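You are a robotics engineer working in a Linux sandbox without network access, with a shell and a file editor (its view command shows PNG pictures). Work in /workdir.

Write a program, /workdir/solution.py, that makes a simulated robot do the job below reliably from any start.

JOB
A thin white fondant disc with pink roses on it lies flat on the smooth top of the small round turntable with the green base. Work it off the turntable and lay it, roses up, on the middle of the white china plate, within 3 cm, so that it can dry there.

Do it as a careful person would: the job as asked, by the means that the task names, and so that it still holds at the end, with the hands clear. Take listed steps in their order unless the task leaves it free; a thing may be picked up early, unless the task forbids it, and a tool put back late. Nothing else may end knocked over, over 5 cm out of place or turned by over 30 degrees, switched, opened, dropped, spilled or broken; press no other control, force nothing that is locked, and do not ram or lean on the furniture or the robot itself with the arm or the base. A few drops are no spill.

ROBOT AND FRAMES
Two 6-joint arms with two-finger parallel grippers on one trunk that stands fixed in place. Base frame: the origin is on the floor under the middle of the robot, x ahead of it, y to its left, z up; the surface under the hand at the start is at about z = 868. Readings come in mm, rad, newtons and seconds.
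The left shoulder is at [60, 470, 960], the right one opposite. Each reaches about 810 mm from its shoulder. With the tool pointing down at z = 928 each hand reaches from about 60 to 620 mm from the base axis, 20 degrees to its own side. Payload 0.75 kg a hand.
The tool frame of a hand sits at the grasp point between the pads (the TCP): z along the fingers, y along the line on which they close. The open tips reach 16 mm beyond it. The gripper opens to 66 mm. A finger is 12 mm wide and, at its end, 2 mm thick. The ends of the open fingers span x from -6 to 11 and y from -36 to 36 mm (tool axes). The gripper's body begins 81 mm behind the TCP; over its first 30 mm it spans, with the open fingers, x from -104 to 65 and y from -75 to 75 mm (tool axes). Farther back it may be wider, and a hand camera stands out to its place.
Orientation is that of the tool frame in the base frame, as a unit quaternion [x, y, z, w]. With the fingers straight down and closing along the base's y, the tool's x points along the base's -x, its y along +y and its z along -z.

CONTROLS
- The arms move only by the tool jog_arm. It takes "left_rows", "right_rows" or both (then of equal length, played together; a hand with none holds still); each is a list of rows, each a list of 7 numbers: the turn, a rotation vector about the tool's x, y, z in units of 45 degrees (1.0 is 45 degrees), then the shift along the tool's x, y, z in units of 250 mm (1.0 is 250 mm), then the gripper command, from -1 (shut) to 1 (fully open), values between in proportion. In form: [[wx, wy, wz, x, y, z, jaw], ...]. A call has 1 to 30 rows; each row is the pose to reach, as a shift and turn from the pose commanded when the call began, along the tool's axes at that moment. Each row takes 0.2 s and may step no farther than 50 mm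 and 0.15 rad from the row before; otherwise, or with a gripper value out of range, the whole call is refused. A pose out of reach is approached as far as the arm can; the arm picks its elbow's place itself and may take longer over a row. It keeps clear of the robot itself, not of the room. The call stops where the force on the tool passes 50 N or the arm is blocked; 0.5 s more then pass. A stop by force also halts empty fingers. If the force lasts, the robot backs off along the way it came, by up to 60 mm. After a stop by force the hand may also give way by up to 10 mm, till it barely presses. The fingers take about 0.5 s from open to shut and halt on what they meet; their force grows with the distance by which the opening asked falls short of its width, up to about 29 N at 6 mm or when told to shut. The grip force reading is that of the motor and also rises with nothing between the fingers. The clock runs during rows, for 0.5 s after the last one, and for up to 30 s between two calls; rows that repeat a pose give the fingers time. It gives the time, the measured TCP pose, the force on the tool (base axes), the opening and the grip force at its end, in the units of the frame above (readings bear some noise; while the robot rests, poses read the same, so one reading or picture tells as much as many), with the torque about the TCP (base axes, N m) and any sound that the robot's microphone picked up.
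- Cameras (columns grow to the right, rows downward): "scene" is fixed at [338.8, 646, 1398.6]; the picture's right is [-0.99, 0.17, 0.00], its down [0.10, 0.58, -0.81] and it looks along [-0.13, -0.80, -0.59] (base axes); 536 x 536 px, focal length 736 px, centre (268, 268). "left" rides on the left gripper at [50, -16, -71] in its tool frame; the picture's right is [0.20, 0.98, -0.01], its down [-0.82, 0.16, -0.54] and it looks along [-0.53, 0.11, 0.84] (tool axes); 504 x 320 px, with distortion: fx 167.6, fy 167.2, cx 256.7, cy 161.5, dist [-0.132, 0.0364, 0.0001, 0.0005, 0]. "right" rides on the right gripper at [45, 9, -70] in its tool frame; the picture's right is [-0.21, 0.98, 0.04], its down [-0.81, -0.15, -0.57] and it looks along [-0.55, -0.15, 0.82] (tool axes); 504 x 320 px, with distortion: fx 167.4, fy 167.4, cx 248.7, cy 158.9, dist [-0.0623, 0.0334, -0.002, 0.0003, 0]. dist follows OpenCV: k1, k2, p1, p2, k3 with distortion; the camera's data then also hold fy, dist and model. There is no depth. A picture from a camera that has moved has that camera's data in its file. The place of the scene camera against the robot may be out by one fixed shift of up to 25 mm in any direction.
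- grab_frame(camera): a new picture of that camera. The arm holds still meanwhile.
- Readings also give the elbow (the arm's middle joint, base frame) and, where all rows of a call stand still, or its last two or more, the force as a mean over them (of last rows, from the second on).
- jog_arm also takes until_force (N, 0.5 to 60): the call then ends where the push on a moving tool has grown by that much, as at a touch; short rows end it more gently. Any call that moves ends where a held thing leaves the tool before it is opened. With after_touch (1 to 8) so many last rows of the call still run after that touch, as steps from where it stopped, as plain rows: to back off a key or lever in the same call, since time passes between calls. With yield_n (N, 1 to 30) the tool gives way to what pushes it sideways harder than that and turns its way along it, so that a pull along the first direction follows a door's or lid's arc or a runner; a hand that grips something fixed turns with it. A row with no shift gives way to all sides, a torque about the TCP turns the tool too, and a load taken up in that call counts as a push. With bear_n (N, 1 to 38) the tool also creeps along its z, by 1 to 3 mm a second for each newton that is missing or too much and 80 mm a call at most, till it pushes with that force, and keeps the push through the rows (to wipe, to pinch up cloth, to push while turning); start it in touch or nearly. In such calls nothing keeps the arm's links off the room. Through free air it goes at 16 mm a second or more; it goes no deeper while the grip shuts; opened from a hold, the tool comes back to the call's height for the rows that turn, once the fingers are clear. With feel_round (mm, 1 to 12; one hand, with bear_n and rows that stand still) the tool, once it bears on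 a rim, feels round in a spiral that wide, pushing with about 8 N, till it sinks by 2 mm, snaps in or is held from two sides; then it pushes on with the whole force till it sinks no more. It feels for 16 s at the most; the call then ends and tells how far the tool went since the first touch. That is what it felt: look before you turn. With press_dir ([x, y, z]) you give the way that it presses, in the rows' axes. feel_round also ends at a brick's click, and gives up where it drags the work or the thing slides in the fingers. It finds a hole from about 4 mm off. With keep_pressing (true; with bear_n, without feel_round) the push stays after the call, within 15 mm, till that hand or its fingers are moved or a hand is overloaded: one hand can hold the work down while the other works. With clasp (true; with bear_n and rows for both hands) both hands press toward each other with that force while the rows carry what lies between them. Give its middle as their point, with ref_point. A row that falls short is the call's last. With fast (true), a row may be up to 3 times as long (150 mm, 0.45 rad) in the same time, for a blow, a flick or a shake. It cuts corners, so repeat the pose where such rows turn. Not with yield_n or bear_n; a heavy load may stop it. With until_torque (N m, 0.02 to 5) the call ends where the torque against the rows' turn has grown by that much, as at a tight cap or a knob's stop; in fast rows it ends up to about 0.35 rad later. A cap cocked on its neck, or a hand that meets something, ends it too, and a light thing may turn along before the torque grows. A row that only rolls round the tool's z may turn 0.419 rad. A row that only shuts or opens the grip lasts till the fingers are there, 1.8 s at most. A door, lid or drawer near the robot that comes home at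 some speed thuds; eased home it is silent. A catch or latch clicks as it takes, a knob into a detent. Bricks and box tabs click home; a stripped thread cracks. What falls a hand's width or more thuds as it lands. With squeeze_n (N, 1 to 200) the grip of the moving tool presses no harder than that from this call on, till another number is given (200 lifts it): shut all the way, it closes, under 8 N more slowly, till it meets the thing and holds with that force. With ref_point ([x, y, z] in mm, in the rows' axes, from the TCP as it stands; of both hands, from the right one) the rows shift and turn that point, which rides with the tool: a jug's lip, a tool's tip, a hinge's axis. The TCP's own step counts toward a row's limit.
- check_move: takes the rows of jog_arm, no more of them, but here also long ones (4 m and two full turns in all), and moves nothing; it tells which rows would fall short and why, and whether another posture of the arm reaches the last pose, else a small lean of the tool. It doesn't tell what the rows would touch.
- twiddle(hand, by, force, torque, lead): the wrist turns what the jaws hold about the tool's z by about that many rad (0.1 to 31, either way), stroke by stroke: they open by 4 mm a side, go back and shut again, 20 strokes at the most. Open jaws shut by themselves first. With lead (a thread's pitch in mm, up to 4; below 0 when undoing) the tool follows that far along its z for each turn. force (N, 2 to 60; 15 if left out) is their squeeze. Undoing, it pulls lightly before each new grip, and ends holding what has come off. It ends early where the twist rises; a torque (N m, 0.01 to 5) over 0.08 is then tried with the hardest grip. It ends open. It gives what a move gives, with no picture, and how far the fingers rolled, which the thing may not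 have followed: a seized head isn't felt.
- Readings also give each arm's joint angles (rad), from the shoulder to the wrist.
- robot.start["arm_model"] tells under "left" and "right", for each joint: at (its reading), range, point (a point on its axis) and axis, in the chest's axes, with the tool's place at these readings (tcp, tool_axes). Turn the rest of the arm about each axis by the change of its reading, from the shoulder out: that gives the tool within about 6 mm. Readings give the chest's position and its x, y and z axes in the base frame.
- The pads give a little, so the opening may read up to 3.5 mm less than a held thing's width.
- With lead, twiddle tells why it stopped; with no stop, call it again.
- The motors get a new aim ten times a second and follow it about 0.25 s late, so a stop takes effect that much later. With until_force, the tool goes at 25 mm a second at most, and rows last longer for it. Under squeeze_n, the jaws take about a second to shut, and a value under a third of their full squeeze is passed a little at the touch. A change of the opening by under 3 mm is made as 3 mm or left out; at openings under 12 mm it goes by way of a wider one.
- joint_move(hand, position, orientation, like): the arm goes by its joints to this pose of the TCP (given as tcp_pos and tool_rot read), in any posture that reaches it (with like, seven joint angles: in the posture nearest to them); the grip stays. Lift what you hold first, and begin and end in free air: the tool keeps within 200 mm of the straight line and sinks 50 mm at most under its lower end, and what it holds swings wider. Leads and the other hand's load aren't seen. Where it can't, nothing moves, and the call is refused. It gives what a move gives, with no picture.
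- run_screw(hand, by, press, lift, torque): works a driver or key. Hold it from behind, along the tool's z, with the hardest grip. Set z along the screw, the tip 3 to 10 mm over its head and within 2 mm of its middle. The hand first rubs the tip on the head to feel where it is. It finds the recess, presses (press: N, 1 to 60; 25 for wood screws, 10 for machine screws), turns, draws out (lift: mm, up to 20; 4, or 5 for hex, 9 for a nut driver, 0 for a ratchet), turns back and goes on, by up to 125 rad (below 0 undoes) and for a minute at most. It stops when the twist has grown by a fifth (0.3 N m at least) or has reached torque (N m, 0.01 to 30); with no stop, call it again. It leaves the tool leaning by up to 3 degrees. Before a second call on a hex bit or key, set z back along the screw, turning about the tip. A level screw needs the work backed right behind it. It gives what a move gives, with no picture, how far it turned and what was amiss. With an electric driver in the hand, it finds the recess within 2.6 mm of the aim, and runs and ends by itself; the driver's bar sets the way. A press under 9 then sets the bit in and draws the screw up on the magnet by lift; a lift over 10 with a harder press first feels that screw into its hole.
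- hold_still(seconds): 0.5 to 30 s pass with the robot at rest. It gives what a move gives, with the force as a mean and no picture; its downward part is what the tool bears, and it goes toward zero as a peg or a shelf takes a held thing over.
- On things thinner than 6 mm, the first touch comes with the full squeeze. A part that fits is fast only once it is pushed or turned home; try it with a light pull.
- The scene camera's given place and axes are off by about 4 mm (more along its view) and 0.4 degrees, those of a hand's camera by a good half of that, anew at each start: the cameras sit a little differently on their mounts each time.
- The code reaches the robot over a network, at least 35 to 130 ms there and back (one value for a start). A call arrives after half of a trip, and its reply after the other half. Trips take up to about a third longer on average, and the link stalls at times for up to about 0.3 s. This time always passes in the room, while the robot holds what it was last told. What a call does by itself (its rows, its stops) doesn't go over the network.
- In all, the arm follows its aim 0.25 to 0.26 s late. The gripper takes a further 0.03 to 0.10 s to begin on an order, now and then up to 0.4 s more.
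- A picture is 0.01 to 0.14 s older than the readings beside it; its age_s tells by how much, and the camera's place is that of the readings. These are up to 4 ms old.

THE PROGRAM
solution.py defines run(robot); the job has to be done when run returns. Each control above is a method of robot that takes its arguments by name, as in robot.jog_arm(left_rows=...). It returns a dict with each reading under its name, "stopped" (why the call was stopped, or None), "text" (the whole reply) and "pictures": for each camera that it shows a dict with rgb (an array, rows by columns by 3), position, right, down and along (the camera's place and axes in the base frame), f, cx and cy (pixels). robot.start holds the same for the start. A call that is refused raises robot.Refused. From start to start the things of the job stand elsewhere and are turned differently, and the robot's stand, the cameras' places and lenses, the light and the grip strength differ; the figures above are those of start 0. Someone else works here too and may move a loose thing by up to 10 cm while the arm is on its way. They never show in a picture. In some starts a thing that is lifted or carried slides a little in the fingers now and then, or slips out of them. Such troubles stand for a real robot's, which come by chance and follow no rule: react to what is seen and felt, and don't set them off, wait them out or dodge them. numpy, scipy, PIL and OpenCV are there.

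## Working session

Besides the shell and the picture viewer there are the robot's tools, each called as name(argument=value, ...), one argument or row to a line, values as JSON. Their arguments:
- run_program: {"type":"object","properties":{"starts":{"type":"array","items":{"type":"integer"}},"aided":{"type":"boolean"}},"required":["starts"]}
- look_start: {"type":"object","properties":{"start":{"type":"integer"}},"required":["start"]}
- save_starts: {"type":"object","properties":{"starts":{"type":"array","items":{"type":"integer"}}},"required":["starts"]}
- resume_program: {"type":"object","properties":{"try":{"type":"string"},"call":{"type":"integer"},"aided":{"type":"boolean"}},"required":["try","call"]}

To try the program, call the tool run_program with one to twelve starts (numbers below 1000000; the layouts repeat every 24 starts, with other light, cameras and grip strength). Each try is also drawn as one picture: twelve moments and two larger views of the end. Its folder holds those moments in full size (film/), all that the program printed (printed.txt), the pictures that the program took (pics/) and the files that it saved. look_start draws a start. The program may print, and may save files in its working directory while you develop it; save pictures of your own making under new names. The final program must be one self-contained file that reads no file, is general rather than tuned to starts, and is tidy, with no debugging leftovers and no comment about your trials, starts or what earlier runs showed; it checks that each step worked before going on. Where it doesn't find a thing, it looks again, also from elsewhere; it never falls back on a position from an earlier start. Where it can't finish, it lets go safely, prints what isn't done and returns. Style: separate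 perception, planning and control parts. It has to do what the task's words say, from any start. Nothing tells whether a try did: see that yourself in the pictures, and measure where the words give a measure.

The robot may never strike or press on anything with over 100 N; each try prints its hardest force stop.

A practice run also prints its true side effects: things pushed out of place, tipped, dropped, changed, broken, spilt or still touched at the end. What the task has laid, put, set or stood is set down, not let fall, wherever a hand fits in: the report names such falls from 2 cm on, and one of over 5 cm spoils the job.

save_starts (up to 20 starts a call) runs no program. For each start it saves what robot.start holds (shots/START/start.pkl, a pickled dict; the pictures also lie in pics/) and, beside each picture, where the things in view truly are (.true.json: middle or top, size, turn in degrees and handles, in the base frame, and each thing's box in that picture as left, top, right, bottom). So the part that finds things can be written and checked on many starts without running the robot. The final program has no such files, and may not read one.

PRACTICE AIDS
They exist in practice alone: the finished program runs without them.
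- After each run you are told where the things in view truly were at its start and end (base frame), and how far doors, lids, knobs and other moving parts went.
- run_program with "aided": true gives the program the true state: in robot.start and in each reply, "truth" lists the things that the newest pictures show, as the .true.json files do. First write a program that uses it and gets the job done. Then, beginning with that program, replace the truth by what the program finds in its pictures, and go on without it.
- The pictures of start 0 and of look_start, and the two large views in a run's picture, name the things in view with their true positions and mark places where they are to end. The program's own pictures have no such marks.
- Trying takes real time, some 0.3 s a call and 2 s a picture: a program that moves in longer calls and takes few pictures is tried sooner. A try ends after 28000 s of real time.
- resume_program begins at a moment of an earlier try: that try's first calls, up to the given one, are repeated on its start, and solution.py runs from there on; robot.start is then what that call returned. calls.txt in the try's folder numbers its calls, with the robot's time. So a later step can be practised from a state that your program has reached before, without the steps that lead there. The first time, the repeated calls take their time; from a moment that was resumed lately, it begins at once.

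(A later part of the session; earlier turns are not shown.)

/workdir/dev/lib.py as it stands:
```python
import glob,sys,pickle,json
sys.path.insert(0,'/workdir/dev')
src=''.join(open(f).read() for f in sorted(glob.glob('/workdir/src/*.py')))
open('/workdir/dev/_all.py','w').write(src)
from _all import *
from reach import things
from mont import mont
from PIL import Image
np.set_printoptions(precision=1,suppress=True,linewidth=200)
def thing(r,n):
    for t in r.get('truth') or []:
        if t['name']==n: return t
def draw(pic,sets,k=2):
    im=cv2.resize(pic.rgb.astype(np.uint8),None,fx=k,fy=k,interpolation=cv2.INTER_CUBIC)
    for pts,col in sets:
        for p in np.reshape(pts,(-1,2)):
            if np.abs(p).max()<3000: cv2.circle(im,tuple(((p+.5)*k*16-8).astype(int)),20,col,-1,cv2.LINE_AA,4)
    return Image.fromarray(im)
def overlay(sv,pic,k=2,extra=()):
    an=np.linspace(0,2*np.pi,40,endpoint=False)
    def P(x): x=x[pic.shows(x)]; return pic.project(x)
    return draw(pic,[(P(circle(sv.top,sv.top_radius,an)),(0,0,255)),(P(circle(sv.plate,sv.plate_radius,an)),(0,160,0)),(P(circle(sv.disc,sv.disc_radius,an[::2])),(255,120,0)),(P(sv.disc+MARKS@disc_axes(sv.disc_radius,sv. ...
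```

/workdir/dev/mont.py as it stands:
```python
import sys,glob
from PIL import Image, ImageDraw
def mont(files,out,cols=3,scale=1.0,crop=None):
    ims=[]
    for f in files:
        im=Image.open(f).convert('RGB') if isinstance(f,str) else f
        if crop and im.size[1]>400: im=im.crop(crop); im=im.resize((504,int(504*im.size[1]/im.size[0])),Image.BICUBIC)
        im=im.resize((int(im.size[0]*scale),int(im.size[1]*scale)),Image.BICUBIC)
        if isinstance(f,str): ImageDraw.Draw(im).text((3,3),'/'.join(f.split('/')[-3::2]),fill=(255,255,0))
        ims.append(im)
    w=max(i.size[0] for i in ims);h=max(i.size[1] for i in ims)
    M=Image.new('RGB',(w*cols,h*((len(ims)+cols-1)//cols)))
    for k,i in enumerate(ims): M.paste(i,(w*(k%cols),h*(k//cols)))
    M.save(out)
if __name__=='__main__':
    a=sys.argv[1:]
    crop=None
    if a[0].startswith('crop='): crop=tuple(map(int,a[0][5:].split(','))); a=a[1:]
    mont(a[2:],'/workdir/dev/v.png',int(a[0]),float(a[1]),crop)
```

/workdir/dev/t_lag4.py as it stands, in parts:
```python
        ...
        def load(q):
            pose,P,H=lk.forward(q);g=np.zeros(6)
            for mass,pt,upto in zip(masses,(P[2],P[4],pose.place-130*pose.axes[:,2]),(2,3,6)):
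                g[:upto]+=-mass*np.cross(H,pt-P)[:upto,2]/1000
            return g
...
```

run_program(
  starts=[97,98,108,111,115,118,100,101,102,103,104,105],
)

```text
start 97: the program ran to its end; ended at 108 s after 103 calls; force stops 0; side effects: none; picture: runs/017_start97/film.png
truly, at the start (base frame, mm): pink rose topper middle [403.0, -144.0, 930.0], turned -166.0 degrees; side plate middle [322.0, 71.0, 884.0], turned 164.0 degrees; turntable plate middle [364.0, -151.0, 922.0], turned to 0.0 degrees (shut 0.0, open 360.0); icing turntable middle [364.0, -151.0, 895.0], turned -92.0 degrees; part-painted topper middle [563.0, 113.0, 877.0], turned -73.0 degrees; green liner brush middle [572.0, -283.0, 879.0], turned -179.0 degrees; orange wash brush middle [576.0, -332.0, 878.0], turned 177.0 degrees; purple paintbrush middle [616.0, -10.0, 878.0], turned -59.0 degrees; pink dusting brush middle [580.0, -381.0, 878.0], turned 173.0 degrees; plain topper middle [673.0, 28.0, 877.0], turned -106.0 degrees; paint palette middle [696.0, 196.0, 882.0], turned -107.0 degrees; gold dust pan middle [704.0, -218.0, 881.0], turned -62.0 degrees
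truly, at the end (base frame, mm): pink rose topper middle [323.0, 68.0, 883.0], turned -165.0 degrees; side plate middle [322.0, 71.0, 884.0], turned 164.0 degrees; turntable plate middle [364.0, -151.0, 922.0], turned to -10.0 degrees (shut 0.0, open 360.0); icing turntable middle [364.0, -151.0, 895.0], turned -92.0 degrees; part-painted topper middle [563.0, 113.0, 877.0], turned -73.0 degrees; purple paintbrush middle [616.0, -10.0, 878.0], turned -59.0 degrees; plain topper middle [673.0, 28.0, 877.0], turned -106.0 degrees
truly, parts that move: turntable plate turns from 0 (shut) to 360 (open) degrees: 0 at the start, -10 to 3.4 on the way, -10 at the end
Setback: the disc is not where it was expected
The disc lies on the middle of the plate.

start 98: the program ran to its end; ended at 117 s after 103 calls; force stops 0; side effects: none; picture: runs/017_start98/film.png
truly, at the start (base frame, mm): pink rose topper middle [437.0, -146.0, 890.0], turned 100.0 degrees; side plate middle [437.0, 140.0, 848.0], turned -73.0 degrees; turntable plate middle [434.0, -100.0, 882.0], turned to 0.0 degrees (shut 0.0, open 360.0); icing turntable middle [434.0, -100.0, 857.0], turned -84.0 degrees; part-painted topper middle [614.0, 145.0, 841.0], turned -84.0 degrees; paint palette middle [649.0, 272.0, 846.0], turned -66.0 degrees; purple paintbrush middle [636.0, 53.0, 842.0], turned -51.0 degrees; plain topper middle [675.0, 73.0, 841.0], turned -70.0 degrees; fondant lump middle [561.0, 457.0, 849.0]; green liner brush middle [631.0, -189.0, 842.0], turned -171.0 degrees; orange wash brush middle [641.0, -231.0, 842.0], turned -175.0 degrees; washing-up liquid middle [514.0, -477.0, 948.0], turned 94.0 degrees; white lid middle [750.0, 157.0, 871.0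], turned -130.0 degrees; gel colour pot middle [750.0, 157.0, 856.0], turned -130.0 degrees; pink lid middle [750.0, 84.0, 871.0], turned -60.0 degrees; pink dusting brush middle [650.0, -273.0, 842.0], turned -179.0 degrees
truly, at the end (base frame, mm): pink rose topper middle [443.0, 140.0, 847.0], turned 148.0 degrees; side plate middle [437.0, 140.0, 848.0], turned -73.0 degrees; turntable plate middle [434.0, -100.0, 882.0], turned to 1.1 degrees (shut 0.0, open 360.0); icing turntable middle [434.0, -100.0, 857.0], turned -84.0 degrees; part-painted topper middle [614.0, 145.0, 841.0], turned -84.0 degrees; purple paintbrush middle [636.0, 53.0, 842.0], turned -51.0 degrees; plain topper middle [675.0, 73.0, 841.0], turned -70.0 degrees; paint palette middle [649.0, 272.0, 846.0], turned -66.0 degrees; pink lid middle [750.0, 84.0, 871.0], turned -60.0 degrees; gel colour pot middle [750.0, 84.0, 856.0], turned -60.0 degrees; gold dust pan middle [702.0, -93.0, 845.0], turned -39.0 degrees; white lid middle [750.0, 157.0, 871.0], turned -130.0 degrees; green liner brush middle [631.0, -189.0, 842.0], turned -171.0 degrees; gel colour pot middle [750.0, 157.0, 856.0], turned -130.0 degrees; orange wash brush middle [641.0, -231.0, 842.0], turned -175.0 degrees; blue lid middle [769.0, 241.0, 871.0], turned -78.0 degrees
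truly, parts that move: turntable plate turns from 0 (shut) to 360 (open) degrees: 0 at the start, 0 to 1.1 on the way, 1.1 at the end
Setback: the disc is not where it was expected
The disc lies on the middle of the plate.

start 108: the program ran to its end; ended at 165 s after 147 calls; force stops 0; side effects: none; picture: runs/017_start108/film.png
truly, at the start (base frame, mm): pink rose topper middle [422.0, -118.0, 826.0], turned 109.0 degrees; side plate middle [357.0, 107.0, 790.0], turned 145.0 degrees; turntable plate middle [393.0, -130.0, 819.0], turned to 0.0 degrees (shut 0.0, open 360.0); icing turntable middle [393.0, -130.0, 798.0], turned -91.0 degrees; part-painted topper middle [566.0, 110.0, 783.0], turned -114.0 degrees; plain topper middle [626.0, 51.0, 783.0], turned -87.0 degrees; purple paintbrush middle [609.0, -3.0, 785.0], turned -58.0 degrees; paint palette middle [679.0, 185.0, 788.0], turned -91.0 degrees; green liner brush middle [577.0, -241.0, 785.0], turned -178.0 degrees; orange wash brush middle [582.0, -283.0, 785.0], turned 178.0 degrees; stick dish middle [689.0, 339.0, 785.0], turned -73.0 degrees; pink lid middle [737.0, 39.0, 812.0], turned -64.0 degrees; pink dusting brush middle [587.0, -325.0, 785.0], turned 174.0 degrees; gel colour pot middle [737.0, 39.0, 798.0], turned -64.0 degrees; green lid middle [733.0, -35.0, 812.0], turned -127.0 degrees; gel colour pot middle [733.0, -35.0, 798.0], turned -127.0 degrees
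truly, at the end (base frame, mm): pink rose topper middle [359.0, 108.0, 789.0], turned 167.0 degrees; side plate middle [357.0, 107.0, 790.0], turned 145.0 degrees; turntable plate middle [393.0, -130.0, 819.0], turned to 0.7 degrees (shut 0.0, open 360.0); icing turntable middle [393.0, -130.0, 798.0], turned -91.0 degrees; part-painted topper middle [566.0, 110.0, 783.0], turned -114.0 degrees; purple paintbrush middle [609.0, -3.0, 785.0], turned -58.0 degrees; plain topper middle [626.0, 51.0, 783.0], turned -87.0 degrees; paint palette middle [679.0, 185.0, 788.0], turned -91.0 degrees; green liner brush middle [577.0, -241.0, 785.0], turned -178.0 degrees; pink lid middle [737.0, 39.0, 812.0], turned -64.0 degrees; gold dust pan middle [693.0, -125.0, 787.0], turned -100.0 degrees; gel colour pot middle [737.0, 39.0, 798.0], turned -64.0 degrees; green lid middle [733.0, -35.0, 812.0], turned -127.0 degrees
truly, parts that move: turntable plate turns from 0 (shut) to 360 (open) degrees: 0 at the start, 0 to 0.8 on the way, 0.7 at the end
Setback: the cameras have lost sight of the disc
Setback: the cameras have lost sight of the disc
The disc lies on the middle of the plate.

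start 111: the program ran to its end; ended at 131 s after 116 calls; force stops 0; side effects: none; picture: runs/017_start111/film.png
truly, at the start (base frame, mm): pink rose topper middle [388.0, -136.0, 825.0], turned -95.0 degrees; side plate middle [432.0, 125.0, 784.0], turned -103.0 degrees; turntable plate middle [420.0, -120.0, 817.0], turned to 0.0 degrees (shut 0.0, open 360.0); icing turntable middle [420.0, -120.0, 793.0], turned -95.0 degrees; green liner brush middle [604.0, -246.0, 779.0], turned 178.0 degrees; orange wash brush middle [606.0, -290.0, 779.0], turned 174.0 degrees; part-painted topper middle [636.0, 105.0, 777.0], turned -102.0 degrees; purple paintbrush middle [652.0, -1.0, 779.0], turned -61.0 degrees; washing-up liquid middle [490.0, 481.0, 876.0], turned -6.0 degrees; plain topper middle [685.0, 28.0, 777.0], turned -95.0 degrees; paint palette middle [708.0, 192.0, 782.0], turned -73.0 degrees; gold dust pan middle [732.0, -158.0, 781.0], turned -67.0 degrees
truly, at the end (base frame, mm): pink rose topper middle [432.0, 124.0, 782.0], turned -28.0 degrees; side plate middle [432.0, 125.0, 784.0], turned -103.0 degrees; turntable plate middle [420.0, -119.0, 817.0], turned to 5.6 degrees (shut 0.0, open 360.0); icing turntable middle [420.0, -119.0, 793.0], turned -95.0 degrees; part-painted topper middle [636.0, 105.0, 777.0], turned -102.0 degrees; purple paintbrush middle [652.0, -1.0, 779.0], turned -61.0 degrees; plain topper middle [685.0, 28.0, 777.0], turned -95.0 degrees; paint palette middle [708.0, 192.0, 782.0], turned -73.0 degrees; green liner brush middle [604.0, -246.0, 779.0], turned 178.0 degrees; pink lid middle [769.0, 23.0, 806.0], turned -68.0 degrees; gel colour pot middle [769.0, 23.0, 792.0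], turned -68.0 degrees; gold dust pan middle [732.0, -158.0, 781.0], turned -67.0 degrees; yellow lid middle [785.0, -71.0, 806.0], turned -59.0 degrees; gel colour pot middle [785.0, -71.0, 792.0], turned -59.0 degrees; washing-up liquid middle [490.0, 481.0, 876.0], turned -6.0 degrees; fondant lump middle [650.0, 423.0, 786.0]
truly, parts that move: turntable plate turns from 0 (shut) to 360 (open) degrees: 0 at the start, 0 to 5.6 on the way, 5.6 at the end
The disc lies on the middle of the plate.

start 115: the program ran to its end; ended at 112 s after 112 calls; force stops 0; side effects: none; picture: runs/017_start115/film.png
truly, at the start (base frame, mm): pink rose topper middle [382.0, -118.0, 899.0], turned -108.0 degrees; side plate middle [361.0, 101.0, 857.0], turned 98.0 degrees; turntable plate middle [384.0, -118.0, 891.0], turned to -0.0 degrees (shut 0.0, open 360.0); icing turntable middle [384.0, -118.0, 866.0], turned -91.0 degrees; part-painted topper middle [540.0, 125.0, 849.0], turned -140.0 degrees; purple paintbrush middle [605.0, 10.0, 850.0], turned -58.0 degrees; green liner brush middle [571.0, -231.0, 850.0], turned -178.0 degrees; orange wash brush middle [575.0, -274.0, 850.0], turned 178.0 degrees; plain topper middle [651.0, 38.0, 849.0], turned -72.0 degrees; paint palette middle [671.0, 212.0, 854.0], turned -101.0 degrees; pink dusting brush middle [580.0, -317.0, 850.0], turned 174.0 degrees; fondant lump middle [580.0, 425.0, 857.0]; gold dust pan middle [673.0, -146.0, 854.0], turned -77.0 degrees
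truly, at the end (base frame, mm): pink rose topper middle [365.0, 98.0, 855.0], turned -111.0 degrees; side plate middle [361.0, 101.0, 857.0], turned 98.0 degrees; turntable plate middle [384.0, -118.0, 891.0], turned to -33.2 degrees (shut 0.0, open 360.0); icing turntable middle [384.0, -118.0, 866.0], turned -91.0 degrees; part-painted topper middle [540.0, 125.0, 849.0], turned -140.0 degrees; purple paintbrush middle [605.0, 10.0, 850.0], turned -58.0 degrees; plain topper middle [651.0, 38.0, 849.0], turned -72.0 degrees; paint palette middle [671.0, 212.0, 854.0], turned -101.0 degrees; gold dust pan middle [673.0, -146.0, 854.0], turned -77.0 degrees
truly, parts that move: turntable plate turns from 0 (shut) to 360 (open) degrees: -0 at the start, -33.6 to 5.3 on the way, -33.2 at the end
Setback: the disc did not go along with the fingertips
The disc lies on the middle of the plate.

start 118: the program ran to its end; ended at 109 s after 96 calls; force stops 0; side effects: none; picture: runs/017_start118/film.png
truly, at the start (base frame, mm): pink rose topper middle [436.0, -114.0, 878.0], turned 32.0 degrees; side plate middle [467.0, 92.0, 836.0], turned 36.0 degrees; cupcake middle [533.0, -601.0, 855.0]; turntable plate middle [431.0, -133.0, 870.0], turned to 0.0 degrees (shut 0.0, open 360.0); icing turntable middle [431.0, -133.0, 845.0], turned -97.0 degrees; cupcake middle [539.0, -517.0, 855.0]; washing-up liquid middle [634.0, 231.0, 935.0], turned -121.0 degrees; part-painted topper middle [633.0, 89.0, 828.0], turned -83.0 degrees; cake board middle [580.0, -564.0, 828.0], turned -94.0 degrees; cupcake middle [627.0, -525.0, 855.0]; purple paintbrush middle [661.0, -28.0, 830.0], turned -64.0 degrees
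truly, at the end (base frame, mm): pink rose topper middle [508.0, 131.0, 834.0], turned 76.0 degrees; side plate middle [505.0, 127.0, 836.0], turned 37.0 degrees; part-painted topper middle [633.0, 89.0, 828.0], turned -83.0 degrees; turntable plate middle [431.0, -133.0, 870.0], turned to 3.4 degrees (shut 0.0, open 360.0); icing turntable middle [431.0, -133.0, 845.0], turned -97.0 degrees; purple paintbrush middle [661.0, -28.0, 830.0], turned -64.0 degrees; washing-up liquid middle [634.0, 231.0, 935.0], turned -121.0 degrees; plain topper middle [740.0, -7.0, 828.0], turned -130.0 degrees; paint palette middle [771.0, 175.0, 833.0], turned -90.0 degrees; pink lid middle [815.0, -13.0, 859.0], turned -93.0 degrees; white lid middle [824.0, 45.0, 859.0], turned -45.0 degrees; gel colour pot middle [815.0, -13.0, 844.0], turned -93.0 degrees; gel colour pot middle [824.0, 45.0, 844.0], turned -45.0 degrees; gold dust pan middle [751.0, -149.0, 833.0], turned -62.0 degrees; green liner brush middle [604.0, -263.0, 830.0], turned 176.0 degrees; green lid middle [840.0, -70.0, 859.0], turned -110.0 degrees
truly, parts that move: turntable plate turns from 0 (shut) to 360 (open) degrees: 0 at the start, 0 to 3.4 on the way, 3.4 at the end
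The disc lies on the middle of the plate.

start 100: the program ran to its end; ended at 96 s after 86 calls; force stops 0; side effects: none; picture: runs/017_start100/film.png
truly, at the start (base frame, mm): pink rose topper middle [403.0, -96.0, 1011.0], turned -86.0 degrees; side plate middle [384.0, 175.0, 965.0], turned -31.0 degrees; turntable plate middle [421.0, -76.0, 1003.0], turned to -0.0 degrees (shut 0.0, open 360.0); icing turntable middle [421.0, -76.0, 975.0], turned -93.0 degrees; green liner brush middle [629.0, -212.0, 958.0], turned 180.0 degrees; washing-up liquid middle [536.0, 432.0, 1078.0], turned 56.0 degrees; part-painted topper middle [642.0, 190.0, 956.0], turned -110.0 degrees; orange wash brush middle [632.0, -261.0, 958.0], turned 176.0 degrees; purple paintbrush middle [676.0, 61.0, 958.0], turned -60.0 degrees
truly, at the end (base frame, mm): pink rose topper middle [389.0, 172.0, 963.0], turned -40.0 degrees; side plate middle [384.0, 175.0, 965.0], turned -31.0 degrees; turntable plate middle [421.0, -76.0, 1003.0], turned to -5.2 degrees (shut 0.0, open 360.0); icing turntable middle [421.0, -76.0, 975.0], turned -93.0 degrees; part-painted topper middle [642.0, 190.0, 956.0], turned -110.0 degrees; purple paintbrush middle [676.0, 61.0, 958.0], turned -60.0 degrees; washing-up liquid middle [536.0, 432.0, 1078.0], turned 56.0 degrees; plain topper middle [755.0, 119.0, 956.0], turned -124.0 degrees; green liner brush middle [629.0, -212.0, 958.0], turned 180.0 degrees
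truly, parts that move: turntable plate turns from 0 (shut) to 360 (open) degrees: -0 at the start, -5.3 to 0.2 on the way, -5.2 at the end
The disc lies on the middle of the plate.

start 101: the program ran to its end; ended at 132 s after 114 calls; force stops 0; side effects: none; picture: runs/017_start101/film.png
truly, at the start (base frame, mm): pink rose topper middle [525.0, -65.0, 979.0], turned -157.0 degrees; side plate middle [480.0, 136.0, 934.0], turned 107.0 degrees; turntable plate middle [504.0, -92.0, 971.0], turned to 0.0 degrees (shut 0.0, open 360.0); cupcake middle [649.0, -603.0, 955.0]; icing turntable middle [504.0, -92.0, 943.0], turned -94.0 degrees; cupcake middle [649.0, -510.0, 955.0]; cake board middle [698.0, -559.0, 925.0], turned -91.0 degrees; washing-up liquid middle [655.0, 256.0, 1043.0], turned -82.0 degrees
truly, at the end (base frame, mm): pink rose topper middle [480.0, 137.0, 932.0], turned -138.0 degrees; side plate middle [480.0, 136.0, 934.0], turned 107.0 degrees; turntable plate middle [505.0, -91.0, 971.0], turned to -1.6 degrees (shut 0.0, open 360.0); icing turntable middle [505.0, -91.0, 943.0], turned -93.0 degrees; washing-up liquid middle [655.0, 256.0, 1043.0], turned -82.0 degrees; part-painted topper middle [728.0, 157.0, 925.0], turned -78.0 degrees; purple paintbrush middle [751.0, 39.0, 927.0], turned -60.0 degrees; plain topper middle [808.0, 92.0, 925.0], turned -139.0 degrees; green liner brush middle [704.0, -224.0, 927.0], turned 179.0 degrees; paint palette middle [825.0, 256.0, 931.0], turned -84.0 degrees; orange wash brush middle [707.0, -271.0, 927.0], turned 175.0 degrees; gold dust pan middle [858.0, -61.0, 930.0], turned -46.0 degrees
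truly, parts that move: turntable plate turns from 0 (shut) to 360 (open) degrees: 0 at the start, -6.1 to 0 on the way, -1.6 at the end
The disc lies on the middle of the plate.

start 102: the program ran to its end; ended at 92 s after 89 calls; force stops 0; side effects: none; picture: runs/017_start102/film.png
truly, at the start (base frame, mm): pink rose topper middle [396.0, -127.0, 987.0], turned 166.0 degrees; side plate middle [385.0, 96.0, 942.0], turned 93.0 degrees; turntable plate middle [417.0, -146.0, 979.0], turned to 0.0 degrees (shut 0.0, open 360.0); icing turntable middle [417.0, -146.0, 951.0], turned -91.0 degrees; part-painted topper middle [619.0, 110.0, 933.0], turned -103.0 degrees; washing-up liquid middle [598.0, 324.0, 1053.0], turned 116.0 degrees; green liner brush middle [623.0, -270.0, 935.0], turned -178.0 degrees; purple paintbrush middle [659.0, -3.0, 935.0], turned -58.0 degrees
truly, at the end (base frame, mm): pink rose topper middle [394.0, 99.0, 940.0], turned -164.0 degrees; side plate middle [385.0, 96.0, 942.0], turned 93.0 degrees; turntable plate middle [417.0, -146.0, 979.0], turned to 2.9 degrees (shut 0.0, open 360.0); icing turntable middle [417.0, -146.0, 951.0], turned -91.0 degrees; part-painted topper middle [619.0, 110.0, 933.0], turned -103.0 degrees; purple paintbrush middle [659.0, -3.0, 935.0], turned -58.0 degrees; washing-up liquid middle [598.0, 324.0, 1053.0], turned 116.0 degrees; plain topper middle [729.0, 34.0, 933.0], turned -84.0 degrees; green liner brush middle [623.0, -270.0, 935.0], turned -178.0 degrees
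truly, parts that move: turntable plate turns from 0 (shut) to 360 (open) degrees: 0 at the start, -0.5 to 2.9 on the way, 2.9 at the end
The disc lies on the middle of the plate.

start 103: the program ran to its end; ended at 92 s after 89 calls; force stops 0; side effects: none; picture: runs/017_start103/film.png
truly, at the start (base frame, mm): pink rose topper middle [423.0, -139.0, 904.0], turned -149.0 degrees; side plate middle [410.0, 112.0, 862.0], turned 110.0 degrees; turntable plate middle [409.0, -160.0, 896.0], turned to 0.0 degrees (shut 0.0, open 360.0); icing turntable middle [409.0, -160.0, 871.0], turned -89.0 degrees; green liner brush middle [602.0, -265.0, 856.0], turned -176.0 degrees; purple paintbrush middle [624.0, -21.0, 855.0], turned -55.0 degrees; part-painted topper middle [638.0, 52.0, 854.0], turned -39.0 degrees; orange wash brush middle [608.0, -307.0, 856.0], turned -180.0 degrees; washing-up liquid middle [548.0, -419.0, 963.0], turned 113.0 degrees; gold dust pan middle [683.0, -140.0, 858.0], turned -112.0 degrees; fondant lump middle [579.0, 394.0, 862.0]; pink dusting brush middle [615.0, -350.0, 855.0], turned 176.0 degrees; paint palette middle [689.0, 174.0, 859.0], turned -89.0 degrees; plain topper middle [696.0, -36.0, 854.0], turned -118.0 degrees; pink lid middle [732.0, 40.0, 885.0], turned -121.0 degrees
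truly, at the end (base frame, mm): pink rose topper middle [411.0, 104.0, 860.0], turned -130.0 degrees; side plate middle [410.0, 112.0, 862.0], turned 110.0 degrees; turntable plate middle [409.0, -160.0, 896.0], turned to 2.6 degrees (shut 0.0, open 360.0); icing turntable middle [409.0, -160.0, 871.0], turned -89.0 degrees; part-painted topper middle [638.0, 52.0, 854.0], turned -39.0 degrees; purple paintbrush middle [624.0, -21.0, 855.0], turned -55.0 degrees; paint palette middle [689.0, 174.0, 859.0], turned -89.0 degrees; plain topper middle [696.0, -36.0, 854.0], turned -118.0 degrees; pink lid middle [732.0, 40.0, 885.0], turned -121.0 degrees; gel colour pot middle [732.0, 40.0, 870.0], turned -121.0 degrees; gold dust pan middle [683.0, -140.0, 858.0], turned -112.0 degrees; fondant lump middle [579.0, 394.0, 862.0]; green liner brush middle [602.0, -265.0, 856.0], turned -176.0 degrees; stick dish middle [692.0, 335.0, 856.0], turned -37.0 degrees
truly, parts that move: turntable plate turns from 0 (shut) to 360 (open) degrees: 0 at the start, 0 to 2.6 on the way, 2.6 at the end
The disc lies on the middle of the plate.

start 104: the program ran to its end; ended at 129 s after 115 calls; force stops 0; side effects: none; picture: runs/017_start104/film.png
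truly, at the start (base frame, mm): pink rose topper middle [429.0, 368.0, 1016.0], turned -71.0 degrees; side plate middle [456.0, 674.0, 972.0], turned -73.0 degrees; turntable plate middle [444.0, 349.0, 1008.0], turned to 0.0 degrees (shut 0.0, open 360.0); icing turntable middle [444.0, 349.0, 981.0], turned -87.0 degrees; washing-up liquid middle [622.0, 392.0, 1086.0], turned -28.0 degrees; green liner brush middle [663.0, 238.0, 965.0], turned -174.0 degrees; orange wash brush middle [671.0, 191.0, 965.0], turned -178.0 degrees
truly, at the end (base frame, mm): pink rose topper middle [458.0, 674.0, 970.0], turned -72.0 degrees; side plate middle [456.0, 674.0, 972.0], turned -73.0 degrees; part-painted topper middle [630.0, 635.0, 963.0], turned -60.0 degrees; turntable plate middle [444.0, 349.0, 1008.0], turned to 0.0 degrees (shut 0.0, open 360.0); icing turntable middle [444.0, 349.0, 981.0], turned -87.0 degrees; purple paintbrush middle [679.0, 512.0, 965.0], turned -53.0 degrees; washing-up liquid middle [622.0, 392.0, 1086.0], turned -28.0 degrees; fondant lump middle [614.0, 973.0, 972.0]; paint palette middle [773.0, 704.0, 969.0], turned -62.0 degrees; plain topper middle [751.0, 535.0, 963.0], turned -51.0 degrees
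truly, parts that move: turntable plate turns from 0 (shut) to 360 (open) degrees: 0 at the start, -0.4 to 0 on the way, 0 at the end
The disc lies on the middle of the plate.

start 105: the program ran to its end; ended at 122 s after 110 calls; force stops 0; side effects: none; picture: runs/017_start105/film.png
truly, at the start (base frame, mm): pink rose topper middle [367.0, -111.0, 918.0], turned -61.0 degrees; side plate middle [414.0, 166.0, 879.0], turned 19.0 degrees; turntable plate middle [382.0, -81.0, 911.0], turned to 0.0 degrees (shut 0.0, open 360.0); icing turntable middle [382.0, -81.0, 887.0], turned -93.0 degrees; washing-up liquid middle [591.0, 399.0, 983.0], turned -75.0 degrees; part-painted topper middle [620.0, 172.0, 871.0], turned -82.0 degrees; green liner brush middle [590.0, -217.0, 873.0], turned 180.0 degrees; orange wash brush middle [593.0, -266.0, 873.0], turned 176.0 degrees; purple paintbrush middle [637.0, 56.0, 873.0], turned -60.0 degrees; pink dusting brush middle [596.0, -315.0, 873.0], turned 172.0 degrees; paint palette middle [736.0, 267.0, 876.0], turned -90.0 degrees; plain topper middle [705.0, 111.0, 871.0], turned -78.0 degrees; fondant lump middle [624.0, 526.0, 880.0]; gold dust pan middle [704.0, -138.0, 875.0], turned -140.0 degrees; pink lid middle [799.0, 111.0, 903.0], turned -90.0 degrees; gel colour pot middle [799.0, 111.0, 887.0], turned -90.0 degrees
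truly, at the end (base frame, mm): pink rose topper middle [415.0, 168.0, 876.0], turned -36.0 degrees; side plate middle [414.0, 166.0, 879.0], turned 19.0 degrees; turntable plate middle [382.0, -81.0, 911.0], turned to -3.8 degrees (shut 0.0, open 360.0); icing turntable middle [382.0, -81.0, 887.0], turned -93.0 degrees; part-painted topper middle [620.0, 172.0, 871.0], turned -82.0 degrees; purple paintbrush middle [637.0, 56.0, 873.0], turned -60.0 degrees; plain topper middle [705.0, 111.0, 871.0], turned -78.0 degrees; washing-up liquid middle [591.0, 399.0, 983.0], turned -75.0 degrees; green liner brush middle [590.0, -217.0, 873.0], turned 180.0 degrees; paint palette middle [736.0, 267.0, 876.0], turned -90.0 degrees; gold dust pan middle [704.0, -138.0, 875.0], turned -140.0 degrees; pink lid middle [799.0, 111.0, 903.0], turned -90.0 degrees; gel colour pot middle [799.0, 111.0, 887.0], turned -90.0 degrees; orange wash brush middle [593.0, -266.0, 873.0], turned 176.0 degrees
truly, parts that move: turntable plate turns from 0 (shut) to 360 (open) degrees: 0 at the start, -5.5 to 1.9 on the way, -3.8 at the end
The disc lies on the middle of the plate.
```

```bash
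cd /workdir && cut -c1-170 runs/017_start115/out.txt | head -60
```

```text
  3 look find_disc      dpt top d [-2.1 -0.6] oh-43.2 tip173.0 corr [ -3.3  26.9 -38.8] | m10 (35 34 0) | m5 (29 44 45) 
  4 move k_around/reach [ -3.4  -0.6 106.3] err [1.2 0.3 1. ] gap 65.9
  6 look r>/look_around dpt top d [-2.2 -0.5] oh-43.6 tip113.2 corr [-3.8 -1.7  6.9] | (26 33 0) (9 33 0) m10 (26 33 0) | m10 (15 53 74) 
  7 move k_around/reach [ 6.9 -0.5 57.4] err [-1.7  0.2 -0.4] gap 65.9
  9 look r>/look_around dpt top d [-2.2 -0.3] oh-43.7 tip56.1 corr [ 0.4 -0.4  0.2] | (28 25 0) (0 25 0) m8 (28 25 0) | m10 (13 49 77) 
    plan_grasp {'raked': False} (0.1, (0, 27, -1, 1))
    plan_raking {} (array([-9.8,  0.1, -2.1]), array([ 2.1, -0. , -9.8]))
 10 grip 28.639906586536764 -> 29.0 0.1
 11 move ke/feel_ground [40.3  0.3 25. ] err [-0.7 -0.6  0. ] gap 29.0
 13 look l_ground/watch dpt top d [-2.3 -0.1] oh-43.6 tip23.8 corr [-0.5 -0.1 -0.1] | (30 18 0) | m8 (8 30 58) 
 14 move ke/feel_ground [40.2  0.2  9. ] err [1.7 0.3 0.4] gap 29.0
 16 look l_ground/watch dpt top d [-2.4  0. ] oh-43.6 tip8.6 corr [0.1 0.4 0.3] | (30 22 0) | m8 (8 24 48) 
 19 look l_ground/watch dt  top d [-2.4 -0.1] oh-43.7 tip1.5 corr [-0.1 -0.7  0.2] | (30 22 0) | m8 (0 20 41) 
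 22 look l_ground/watch dpt top d [-2.3 -0.1] oh-43.7 tip1.1 corr [ 0.   0.1 -0.1] | (31 22 0) | m8 (7 21 44) (0 19 42) (7 21 44) 
 23 move l_ground/shift [43.7  3.3 21.3] err [-0.3 -1.3  0.5] gap 29.0
 24 move ng_to_rim/rake [40.5 -0.3 23. ] err [0.5 0.6 0.4] gap 29.0
 26 look rake/watch     dpt top d [-2.3 -0.1] oh-43.2 tip22.0 corr [-0.2  0.3 -0.4] | (30 19 0) | m8 (8 28 58) 
 27 move ng_to_rim/rake [40.4 -0.3 10. ] err [-0.1  0.7 -0.1] gap 29.0
 29 look rake/watch     dpt top d [-2.3 -0. ] oh-43.1 tip9.1 corr [ 0.3 -0.2  0.1] | (31 21 0) | m8 (7 24 50) 
 30 move ng_to_rim/rake [40.4 -0.3  2.5] err [-0.7  0.   1.3] gap 29.0
 32 look rake/watch     dpt top d [-2.3 -0. ] oh-43.2 tip2.9 corr [ 0.1 -0.   0.1] | (29 22 0) | m9 (8 23 43) 
 33 move rake/stroke    [29.4 -0.5  2.5] err [-0.9 -0.1 -1.1] gap 29.0
 35 look stroke/watch   dpt top d [-6.3 -0.2] oh-39.1 tip0.8 corr [0.2 0.  0.4] | (32 14 0) | m10 (9 19 42) 
 36 move rake/stroke    [14.4 -0.4  2.5] err [ 0.  -1.1 -1.1] gap 29.0
 38 look stroke/watch   dpt top d [-21.4   1.3] oh-24.0 tip0.2 corr [ 0.3 -0.1 -0.2] | (30 10 0) | m10 (11 21 46) 
 39 move rake/stroke    [-0.7 -0.3  2.5] err [ 0.3  0.4 -0.7] gap 29.0
 41 look stroke/watch   dpt top d [-37.3   8.3] oh-7.2 tip0.8 corr [ 0.1 -0.  -0. ] | (30 14 0) | m10 (14 35 39) 
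Setback: the disc did not go along with the fingertips
 42 move back_off/shift [-6.3  0.1 31.2] err [-1.7 -1.3 -1.3] gap 29.0
 43 move back_off/shift [-8.  -1.2 65. ] err [-0.6  0.4  0.3] gap 29.0
 45 look find_disc      dpt top d [-39.1   7.4] oh-5.7 tip63.5 corr [-0.3  0.3 -0.8] | (26 23 0) (0 23 0) m6 (26 22 0) (26 22 0) (26 22 0) | m10 (15 46 66) 
 46 move k_around/reach [-40.3   7.4 106.1] err [-0.7 -1.1 -0.3] gap 29.0
 48 look r>/look_around dpt top d [-39.    7.2] oh-5.8 tip104.3 corr [ 0.1  0.  -0.5] | m10 (36 26 0) | m10 (19 46 62) 
 49 move k_around/reach [-29.9   7.2  57.2] err [-1.2  0.6 -0.4] gap 29.0
 51 look r>/look_around dpt top d [-39.1   7.2] oh-5.7 tip55.9 corr [-0.  -0.3  0.1] | (31 25 0) (0 25 0) m10 (31 25 0) | m10 (17 42 55) 
    plan_grasp {'raked': False} (0.21, (-7, 27, -1, 1))
    plan_raking {} (array([-9.8,  0.3, -2.1]), array([ 2.1, -0.1, -9.8]))
 52 grip 28.406468130789253 -> 29.0 0.1
 53 move ng_to_rim/rake [ 3.3  6.  23. ] err [1.4 1.5 1.2] gap 29.0
 55 look rake/watch     dpt top d [-39.2   7.2] oh-5.6 tip23.8 corr [-0.4 -0.1  0.6] | (30 18 0) | m7 (13 42 60) 
 56 move ng_to_rim/rake [ 3.3  6.  10. ] err [0.1 0.2 0.4] gap 29.0
 58 look rake/watch     dpt top d [-39.1   7.2] oh-5.7 tip9.7 corr [ 0.4 -0.   0.3] | (31 18 0) (0 18 0) (31 18 0) | m7 (12 38 46) 
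 59 move ng_to_rim/rake [3.3 6.  1.8] err [-0.4  0.6  0.9] gap 29.0
 61 look rake/watch     dpt top d [-39.1   7.2] oh-5.7 tip1.7 corr [-0.4 -0.1  0. ] | (28 16 0) | m9 (12 33 45) 
 62 move rake/stroke    [-7.6  6.3  1.8] err [-0.2  0.1 -1.1] gap 29.0
 64 look stroke/watch   dpt top d [-41.9   7.6] oh-2.9 tip-0.1 corr [0.5 0.1 0.3] | (31 16 0) | m10 (14 34 37) 
 65 move rake/stroke    [-21.5   6.7   1.8] err [ 0.5 -0.5 -0.6] gap 29.0
 67 look stroke/watch   dpt top d [-55.4   7.4] oh10.4 tip0.2 corr [ 0.3 -0.1  0.1] | (29 15 0) | m10 (16 26 29) 
 68 move rake/stroke    [-27.1   6.9   1.8] err [ 0.5 -0.3  1. ] gap 29.0
 70 look stroke/watch   dpt top d [-60.7   7.7] oh15.8 tip1.8 corr [ 0.2 -0.   0. ] | (30 13 0) | m10 (16 31 29) 
 71 move rake/stroke    [-31.1   7.    1.8] err [-0.   0.1  0.1] gap 29.0
 73 look stroke/watch   dpt top d [-65.8   8.2] oh20.8 tip0.9 corr [ 0.2  0.1 -0. ] | (31 14 0) | m10 (16 29 34) 
 74 move rake/shift     [-24.9   7.    5.9] err [-0.5  0.2 -0.6] gap 29.0
 75 move rake/shift     [-25.4   7.2  60.2] err [ 1.4 -1.1 -1.1] gap 29.0
 77 look take/watch     dpt top d [-65.8   8. ] oh20.8 tip57.5 corr [-0.2  0.3 -0.6] | (28 18 0) (0 18 0) m6 (28 18 0) | m7 (17 44 76) 
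    plan_grasp {'raked': True} (0.09, (-7, 27, -1, 1))
 78 move take/reach     [-92.   11.2  96.8] err [ 0.3 -0.  -0.8] gap 29.0
 79 grip 34.0 -> 34.0 0.1
 81 look take           dt  top d [-66.1   8. ] oh21.0 tip80.0 corr [-0.7  1.8  0.1] | m9 (35 22 0) | m8 (0 28 57) 
 82 move take           [-103.1   12.5   46.8] err [ 0.7 -0.8 -0.2] gap 34.0
```

```bash
cd /workdir && grep -n -B6 -A1 Setback runs/017_start108/out.txt | cut -c1-170
```

```text
8-    plan_raking {} (array([-9.1, -3.7, -2.1]), array([ 1.9,  0.8, -9.8]))
9- 10 grip 27.94804219754431 -> 28.0 0.0
10- 11 move ke/feel_ground [ 24.6 -41.4  25. ] err [-0.1 -0.2 -0.4] gap 28.0
11- 13 look l_ground/watch dt  top d [29.3 11.7] oh-14.7 tip23.9 corr [-1.2 -0.1  0.5] | m5 (70 35 0) | m4 (0 32 65) 
12- 14 move ke/feel_ground [-11.4  46.6   9. ] err [-0.8 -1.4 -0.6] gap 28.0
13- 16 look l_ground/watch t   top d [29.4 11.7] oh-14.7 tip7.1 corr [ 1.4  0.3 -0.3] | (70 23 0) | (0 37 77) 
14:Setback: the cameras have lost sight of the disc
15- 17 move back_off/shift [-16.3  43.3  37.5] err [ 0.1 -1.1 -0.2] gap 28.0
--
24-    plan_raking {} (array([-9.1, -3.7, -2.1]), array([ 1.9,  0.8, -9.8]))
25- 27 grip 27.944317250697473 -> 28.0 0.1
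26- 28 move ke/feel_ground [ 24.5 -41.5  25. ] err [-0.1 -0.2 -0.6] gap 28.0
27- 30 look l_ground/watch dt  top d [29.3 11.7] oh-14.8 tip23.2 corr [-0.8  0.1 -0. ] | m5 (70 35 0) | m4 (0 29 64) 
28- 31 move ke/feel_ground [-11.5  46.5   9. ] err [ 0.2 -0.4 -0.1] gap 28.0
29- 33 look l_ground/watch t   top d [29.3 11.7] oh-14.8 tip7.7 corr [ 0.8  0.2 -0.2] | (70 24 0) | (0 38 75) 
30:Setback: the cameras have lost sight of the disc
31- 34 move back_off/shift [-16.1  44.2  38.1] err [ 0.9 -0.5 -1. ] gap 28.0
```

```bash
cd /workdir/dev && cat replay.py; cat rakes.sh; OMP_NUM_THREADS=1 python3 - <<'E'
import pickle,numpy as np
L=pickle.load(open('../runs/017_start115/log.pkl','rb'))
for i,(n,k,r) in enumerate(L[:76]):
    if n=='jog_arm': print(i,r['time_s'],r['right_tcp_pos'],r['right_wrist_force'],r['right_tool_rot'])
E
sed -n 31,50p ../runs/017_start108/out.txt | cut -c1-150
```

```text
# replay the survey over a logged run: replay.py run [first last]
from lib import *
import _all
INFO=[]
_m=_all.measure_marks
def mm(*a):
    r=_m(*a);INFO.append('m%d'%len(r.numbers) if r.noise<1 else 'mc');return r
_all.measure_marks=mm
_f=Survey._fit
def ff(s,*a):
    r=_f(s,*a);INFO.append('('+' '.join(str(len(x.angles)) for x in r)+')');return r
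Survey._fit=ff
L=pickle.load(open(f'/workdir/runs/{sys.argv[1]}/log.pkl','rb'));a,b=(map(int,sys.argv[2:4]) if len(sys.argv)>2 else (0,999))
class R: pass
r=R();r.start=L[0][2];side=[k['camera'] for n,k,_ in L if n=='grab_frame' and k['camera']!='scene'][0]
arm=Arm(r,side);pic=Picture(r.start['pictures']['scene']);sv=Survey(first_sight(pic,arm.linkage.hand.place[2]-130));sv.use_arm(arm.linkage,arm.angles);sv.see_from_scene(pic)
print(sv.see_from_hand(Picture(r.start['pictures'][side]),arm.angles),*INFO)
T={};ims=[];nf=0
for i,(n,k,x) in enumerate(L[:b+1]):
    for t in x.get('truth') or []: T[t['name']]=t
    INFO.clear()
    if n!='grab_frame':
        arm._read(x);sv.held=arm.gap<10;continue
    p=Picture(x['pictures'][k['camera']])
    if k['camera']=='scene': ok=sv.see_from_scene(p)
    else:
        if nf<4: sv.see_fingers(p,arm.angles,arm.gap);nf+=1
        ok=sv.see_from_hand(p,arm.angles)
    if i>=a:
        d=T.get('pink rose topper');t=T.get('turntable plate')
        print(i,k['camera'][0],''.join(sorted(s[0] for s in ok)),sv.rest,'d',(sv.disc-sv.top)[:2],d and t and np.array(d['centre'][:2])-t['centre'][:2],'e',d and sv.disc-d['centre']-2.2*UP,'tip%.1f'%(fingertips(sv.pose(arm.angles),arm.gap)[:,2].min()-sv.top[2]),*INFO)
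        ims.append(overlay(sv,p,1))
if len(ims)<=12: mont(ims,'/workdir/dev/v.png',3)
#!/bin/sh
# tip heights and spins while feeling and raking
for d in /workdir/runs/$1_start*; do echo "$(basename $d) feel: $(grep 'l_ground/watch' $d/out.txt | sed -E 's/.*tip([-0-9.]+).*/\1/' | tr '\n' ' ')| rake: $(grep -E '(rake|stroke)/watch' $d/out.txt | sed -E 's/.*tip([-0-9.]+).*spin ([-0-9]+).*/\1(\2)/; s/.*tip([-0-9.]+).*/\1/' | tr '\n' ' ')" | cut -c1-260; done
1 4.3 [309.5, -173.4, 1093.4] [-2.2, -2.1, -1.4] [0.001, 1.0, -0.004, -0.004]
4 7.1 [380.8, -126.0, 1025.5] [-13.3, -14.3, -6.5] [0.0, 0.997, -0.001, 0.072]
7 9.4 [391.7, -125.1, 968.2] [0.9, 2.9, 7.1] [-0.001, 0.997, -0.002, 0.076]
10 12.4 [392.2, -125.8, 966.6] [-0.3, 0.1, 3.5] [0.002, 0.997, -0.002, 0.076]
11 13.8 [425.4, -124.6, 935.9] [-15.0, -13.8, -2.6] [0.002, 0.997, -0.002, 0.077]
14 16.0 [428.3, -123.9, 920.4] [3.1, 3.4, 6.2] [0.002, 0.997, 0.002, 0.076]
17 17.5 [428.6, -123.2, 913.1] [4.2, 5.4, 10.6] [0.001, 0.997, 0.004, 0.077]
20 19.0 [429.6, -121.0, 912.9] [10.3, 12.8, 17.1] [-0.001, 0.997, 0.009, 0.081]
23 21.4 [429.2, -122.0, 933.4] [-1.4, -0.5, -9.0] [-0.003, 0.997, 0.009, 0.083]
24 22.4 [427.0, -123.5, 935.1] [-14.6, -16.1, -3.8] [-0.002, 0.997, 0.002, 0.075]
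27 24.1 [426.6, -123.8, 922.0] [3.5, 2.5, 6.3] [0.001, 0.997, 0.002, 0.074]
30 26.1 [425.7, -124.3, 915.7] [1.7, 1.9, 7.1] [-0.001, 0.997, 0.003, 0.074]
33 28.4 [414.6, -124.9, 913.3] [16.5, 16.1, 0.0] [-0.004, 0.997, 0.001, 0.073]
36 30.7 [400.3, -126.2, 913.0] [16.1, 15.6, -0.2] [-0.003, 0.997, 0.0, 0.074]
39 33.1 [385.2, -124.9, 913.7] [14.3, 15.3, 0.0] [-0.002, 0.997, -0.002, 0.075]
42 35.5 [377.5, -125.8, 941.8] [0.0, -1.9, -9.9] [-0.005, 0.997, -0.003, 0.073]
43 37.1 [376.9, -124.9, 977.2] [0.0, -0.3, -9.3] [-0.005, 0.997, -0.003, 0.073]
46 39.3 [344.8, -118.4, 1018.6] [0.0, -1.0, -9.8] [-0.002, 0.997, -0.003, 0.073]
49 41.6 [354.7, -117.4, 970.0] [1.7, 3.9, 7.3] [-0.002, 0.997, -0.001, 0.074]
52 44.1 [354.8, -117.6, 969.5] [1.1, 3.4, 7.5] [-0.002, 0.997, -0.001, 0.074]
53 45.7 [390.4, -117.3, 937.1] [-10.7, -12.3, -0.9] [0.013, 0.997, 0.0, 0.077]
56 47.5 [389.6, -118.5, 922.7] [1.7, 2.2, 7.1] [0.018, 0.997, -0.002, 0.074]
59 49.9 [388.7, -118.3, 914.7] [3.3, 2.8, 6.6] [0.02, 0.997, -0.001, 0.074]
62 52.0 [378.3, -118.5, 912.7] [14.0, 16.7, -0.5] [0.018, 0.997, -0.006, 0.077]
65 54.4 [364.7, -119.1, 913.0] [13.0, 15.7, -0.6] [0.018, 0.997, -0.005, 0.078]
68 56.4 [358.9, -118.7, 914.6] [12.7, 15.0, -0.7] [0.018, 0.997, -0.005, 0.078]
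71 58.1 [354.2, -118.3, 913.7] [13.8, 14.7, 0.6] [0.017, 0.997, -0.005, 0.078]
74 60.1 [359.6, -118.2, 917.0] [-11.4, -14.6, -3.1] [0.017, 0.997, -0.004, 0.08]
75 61.7 [360.8, -118.5, 970.9] [-0.5, -0.8, -9.6] [0.016, 0.997, -0.005, 0.079]
 34 move back_off/shift [-16.1  44.2  38.1] err [ 0.9 -0.5 -1. ] gap 28.0
 35 move back_off/shift [-15.2  43.7  65. ] err [-0.6  0.3 -0.4] gap 28.0
 37 look find_disc      dpt top d [29.2 11.8] oh-14.9 tip63.3 corr [-0.5 -0.2 -0.3] | m3 (70 27 0) | m3 (10 64 80) 
 38 move k_around/reach [ 28.   11.8 106.7] err [0.2 0.1 0.2] gap 28.0
 40 look r>/look_around dpt top d [29.3 11.9] oh-14.8 tip106.5 corr [0.1 0.2 0.7] | m5 (70 39 0) | m8 (11 51 68) 
 41 move k_around/reach [38.5 11.9 57.8] err [-0.7  0.3 -0.2] gap 28.0
 43 look r>/look_around dt  top d [29.4 11.9] oh-14.7 tip56.4 corr [ 0.4 -0.4 -0.1] | m5 (70 38 0) | m10 (0 44 57) 
    plan_grasp {'raked': False} (2.82, (-35, 27, -1, 1))
    plan_raking {} (array([-9.1, -3.7, -2.1]), array([ 1.9,  0.8, -9.8]))
    plan_raking {} (array([-9.1, -3.7, -2.1]), array([ 1.9,  0.8, -9.8]))
 44 grip 27.946244187473344 -> 28.0 0.0
 45 move ke/feel_ground [ 24.5 -41.5  25. ] err [0.4 0.1 0.7] gap 28.0
 47 look l_ground/watch dt  top d [29.3 11.7] oh-14.8 tip24.8 corr [-0.7 -0.3  0.1] | m5 (70 34 0) | m4 (0 33 66) 
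 48 move ke/feel_ground [-7.5 -3.5  9. ] err [-0.4 -0.8 -0.1] gap 28.0
 50 look l_ground/watch dt  top d [29.1 11.7] oh-15.0 tip7.6 corr [ 0.1  0.3 -0.3] | m4 (69 29 0) | m7 (0 42 62) 
 53 look l_ground/watch dt  top d [29.1 11.7] oh-15.0 tip0.3 corr [-0.  -0.1  0.2] | (69 27 0) (69 0 0) m4 (69 27 0) | m7 (0 36 52) 
 56 look l_ground/watch dt  top d [29.1 11.8] oh-15.0 tip0.4 corr [-0.1  0.2  0.3] | (70 28 0) (70 0 0) m4 (70 28 0) | m7 (0 38 52) 
 57 move l_ground/shift [-6.7 -2.6 21.2] err [ 1.9 -1.6 -0.6] gap 28.0
 58 move ng_to_rim/rake [67.9 27.5 23. ] err [-0.1 -0.6 -0.1] gap 28.0
 60 look rake/watch     dpt top d [29.1 11.8] oh-14.8 tip22.2 corr [-0.3 -1.2  0.3] | m5 (70 32 0) | m10 (7 35 17) 
```

```bash
cd /workdir/dev && R=../runs/017_start115; S=../runs/017_start108; python3 mont.py 3 1 $R/ov_016r.jpg $R/ov_022r.jpg $R/ov_032r.jpg $R/ov_035r.jpg $R/ov_038r.jpg $R/ov_041r.jpg $S/ov_013r.jpg $S/ov_016r.jpg $S/ov_033r.jpg
```

```text
(no output)
```

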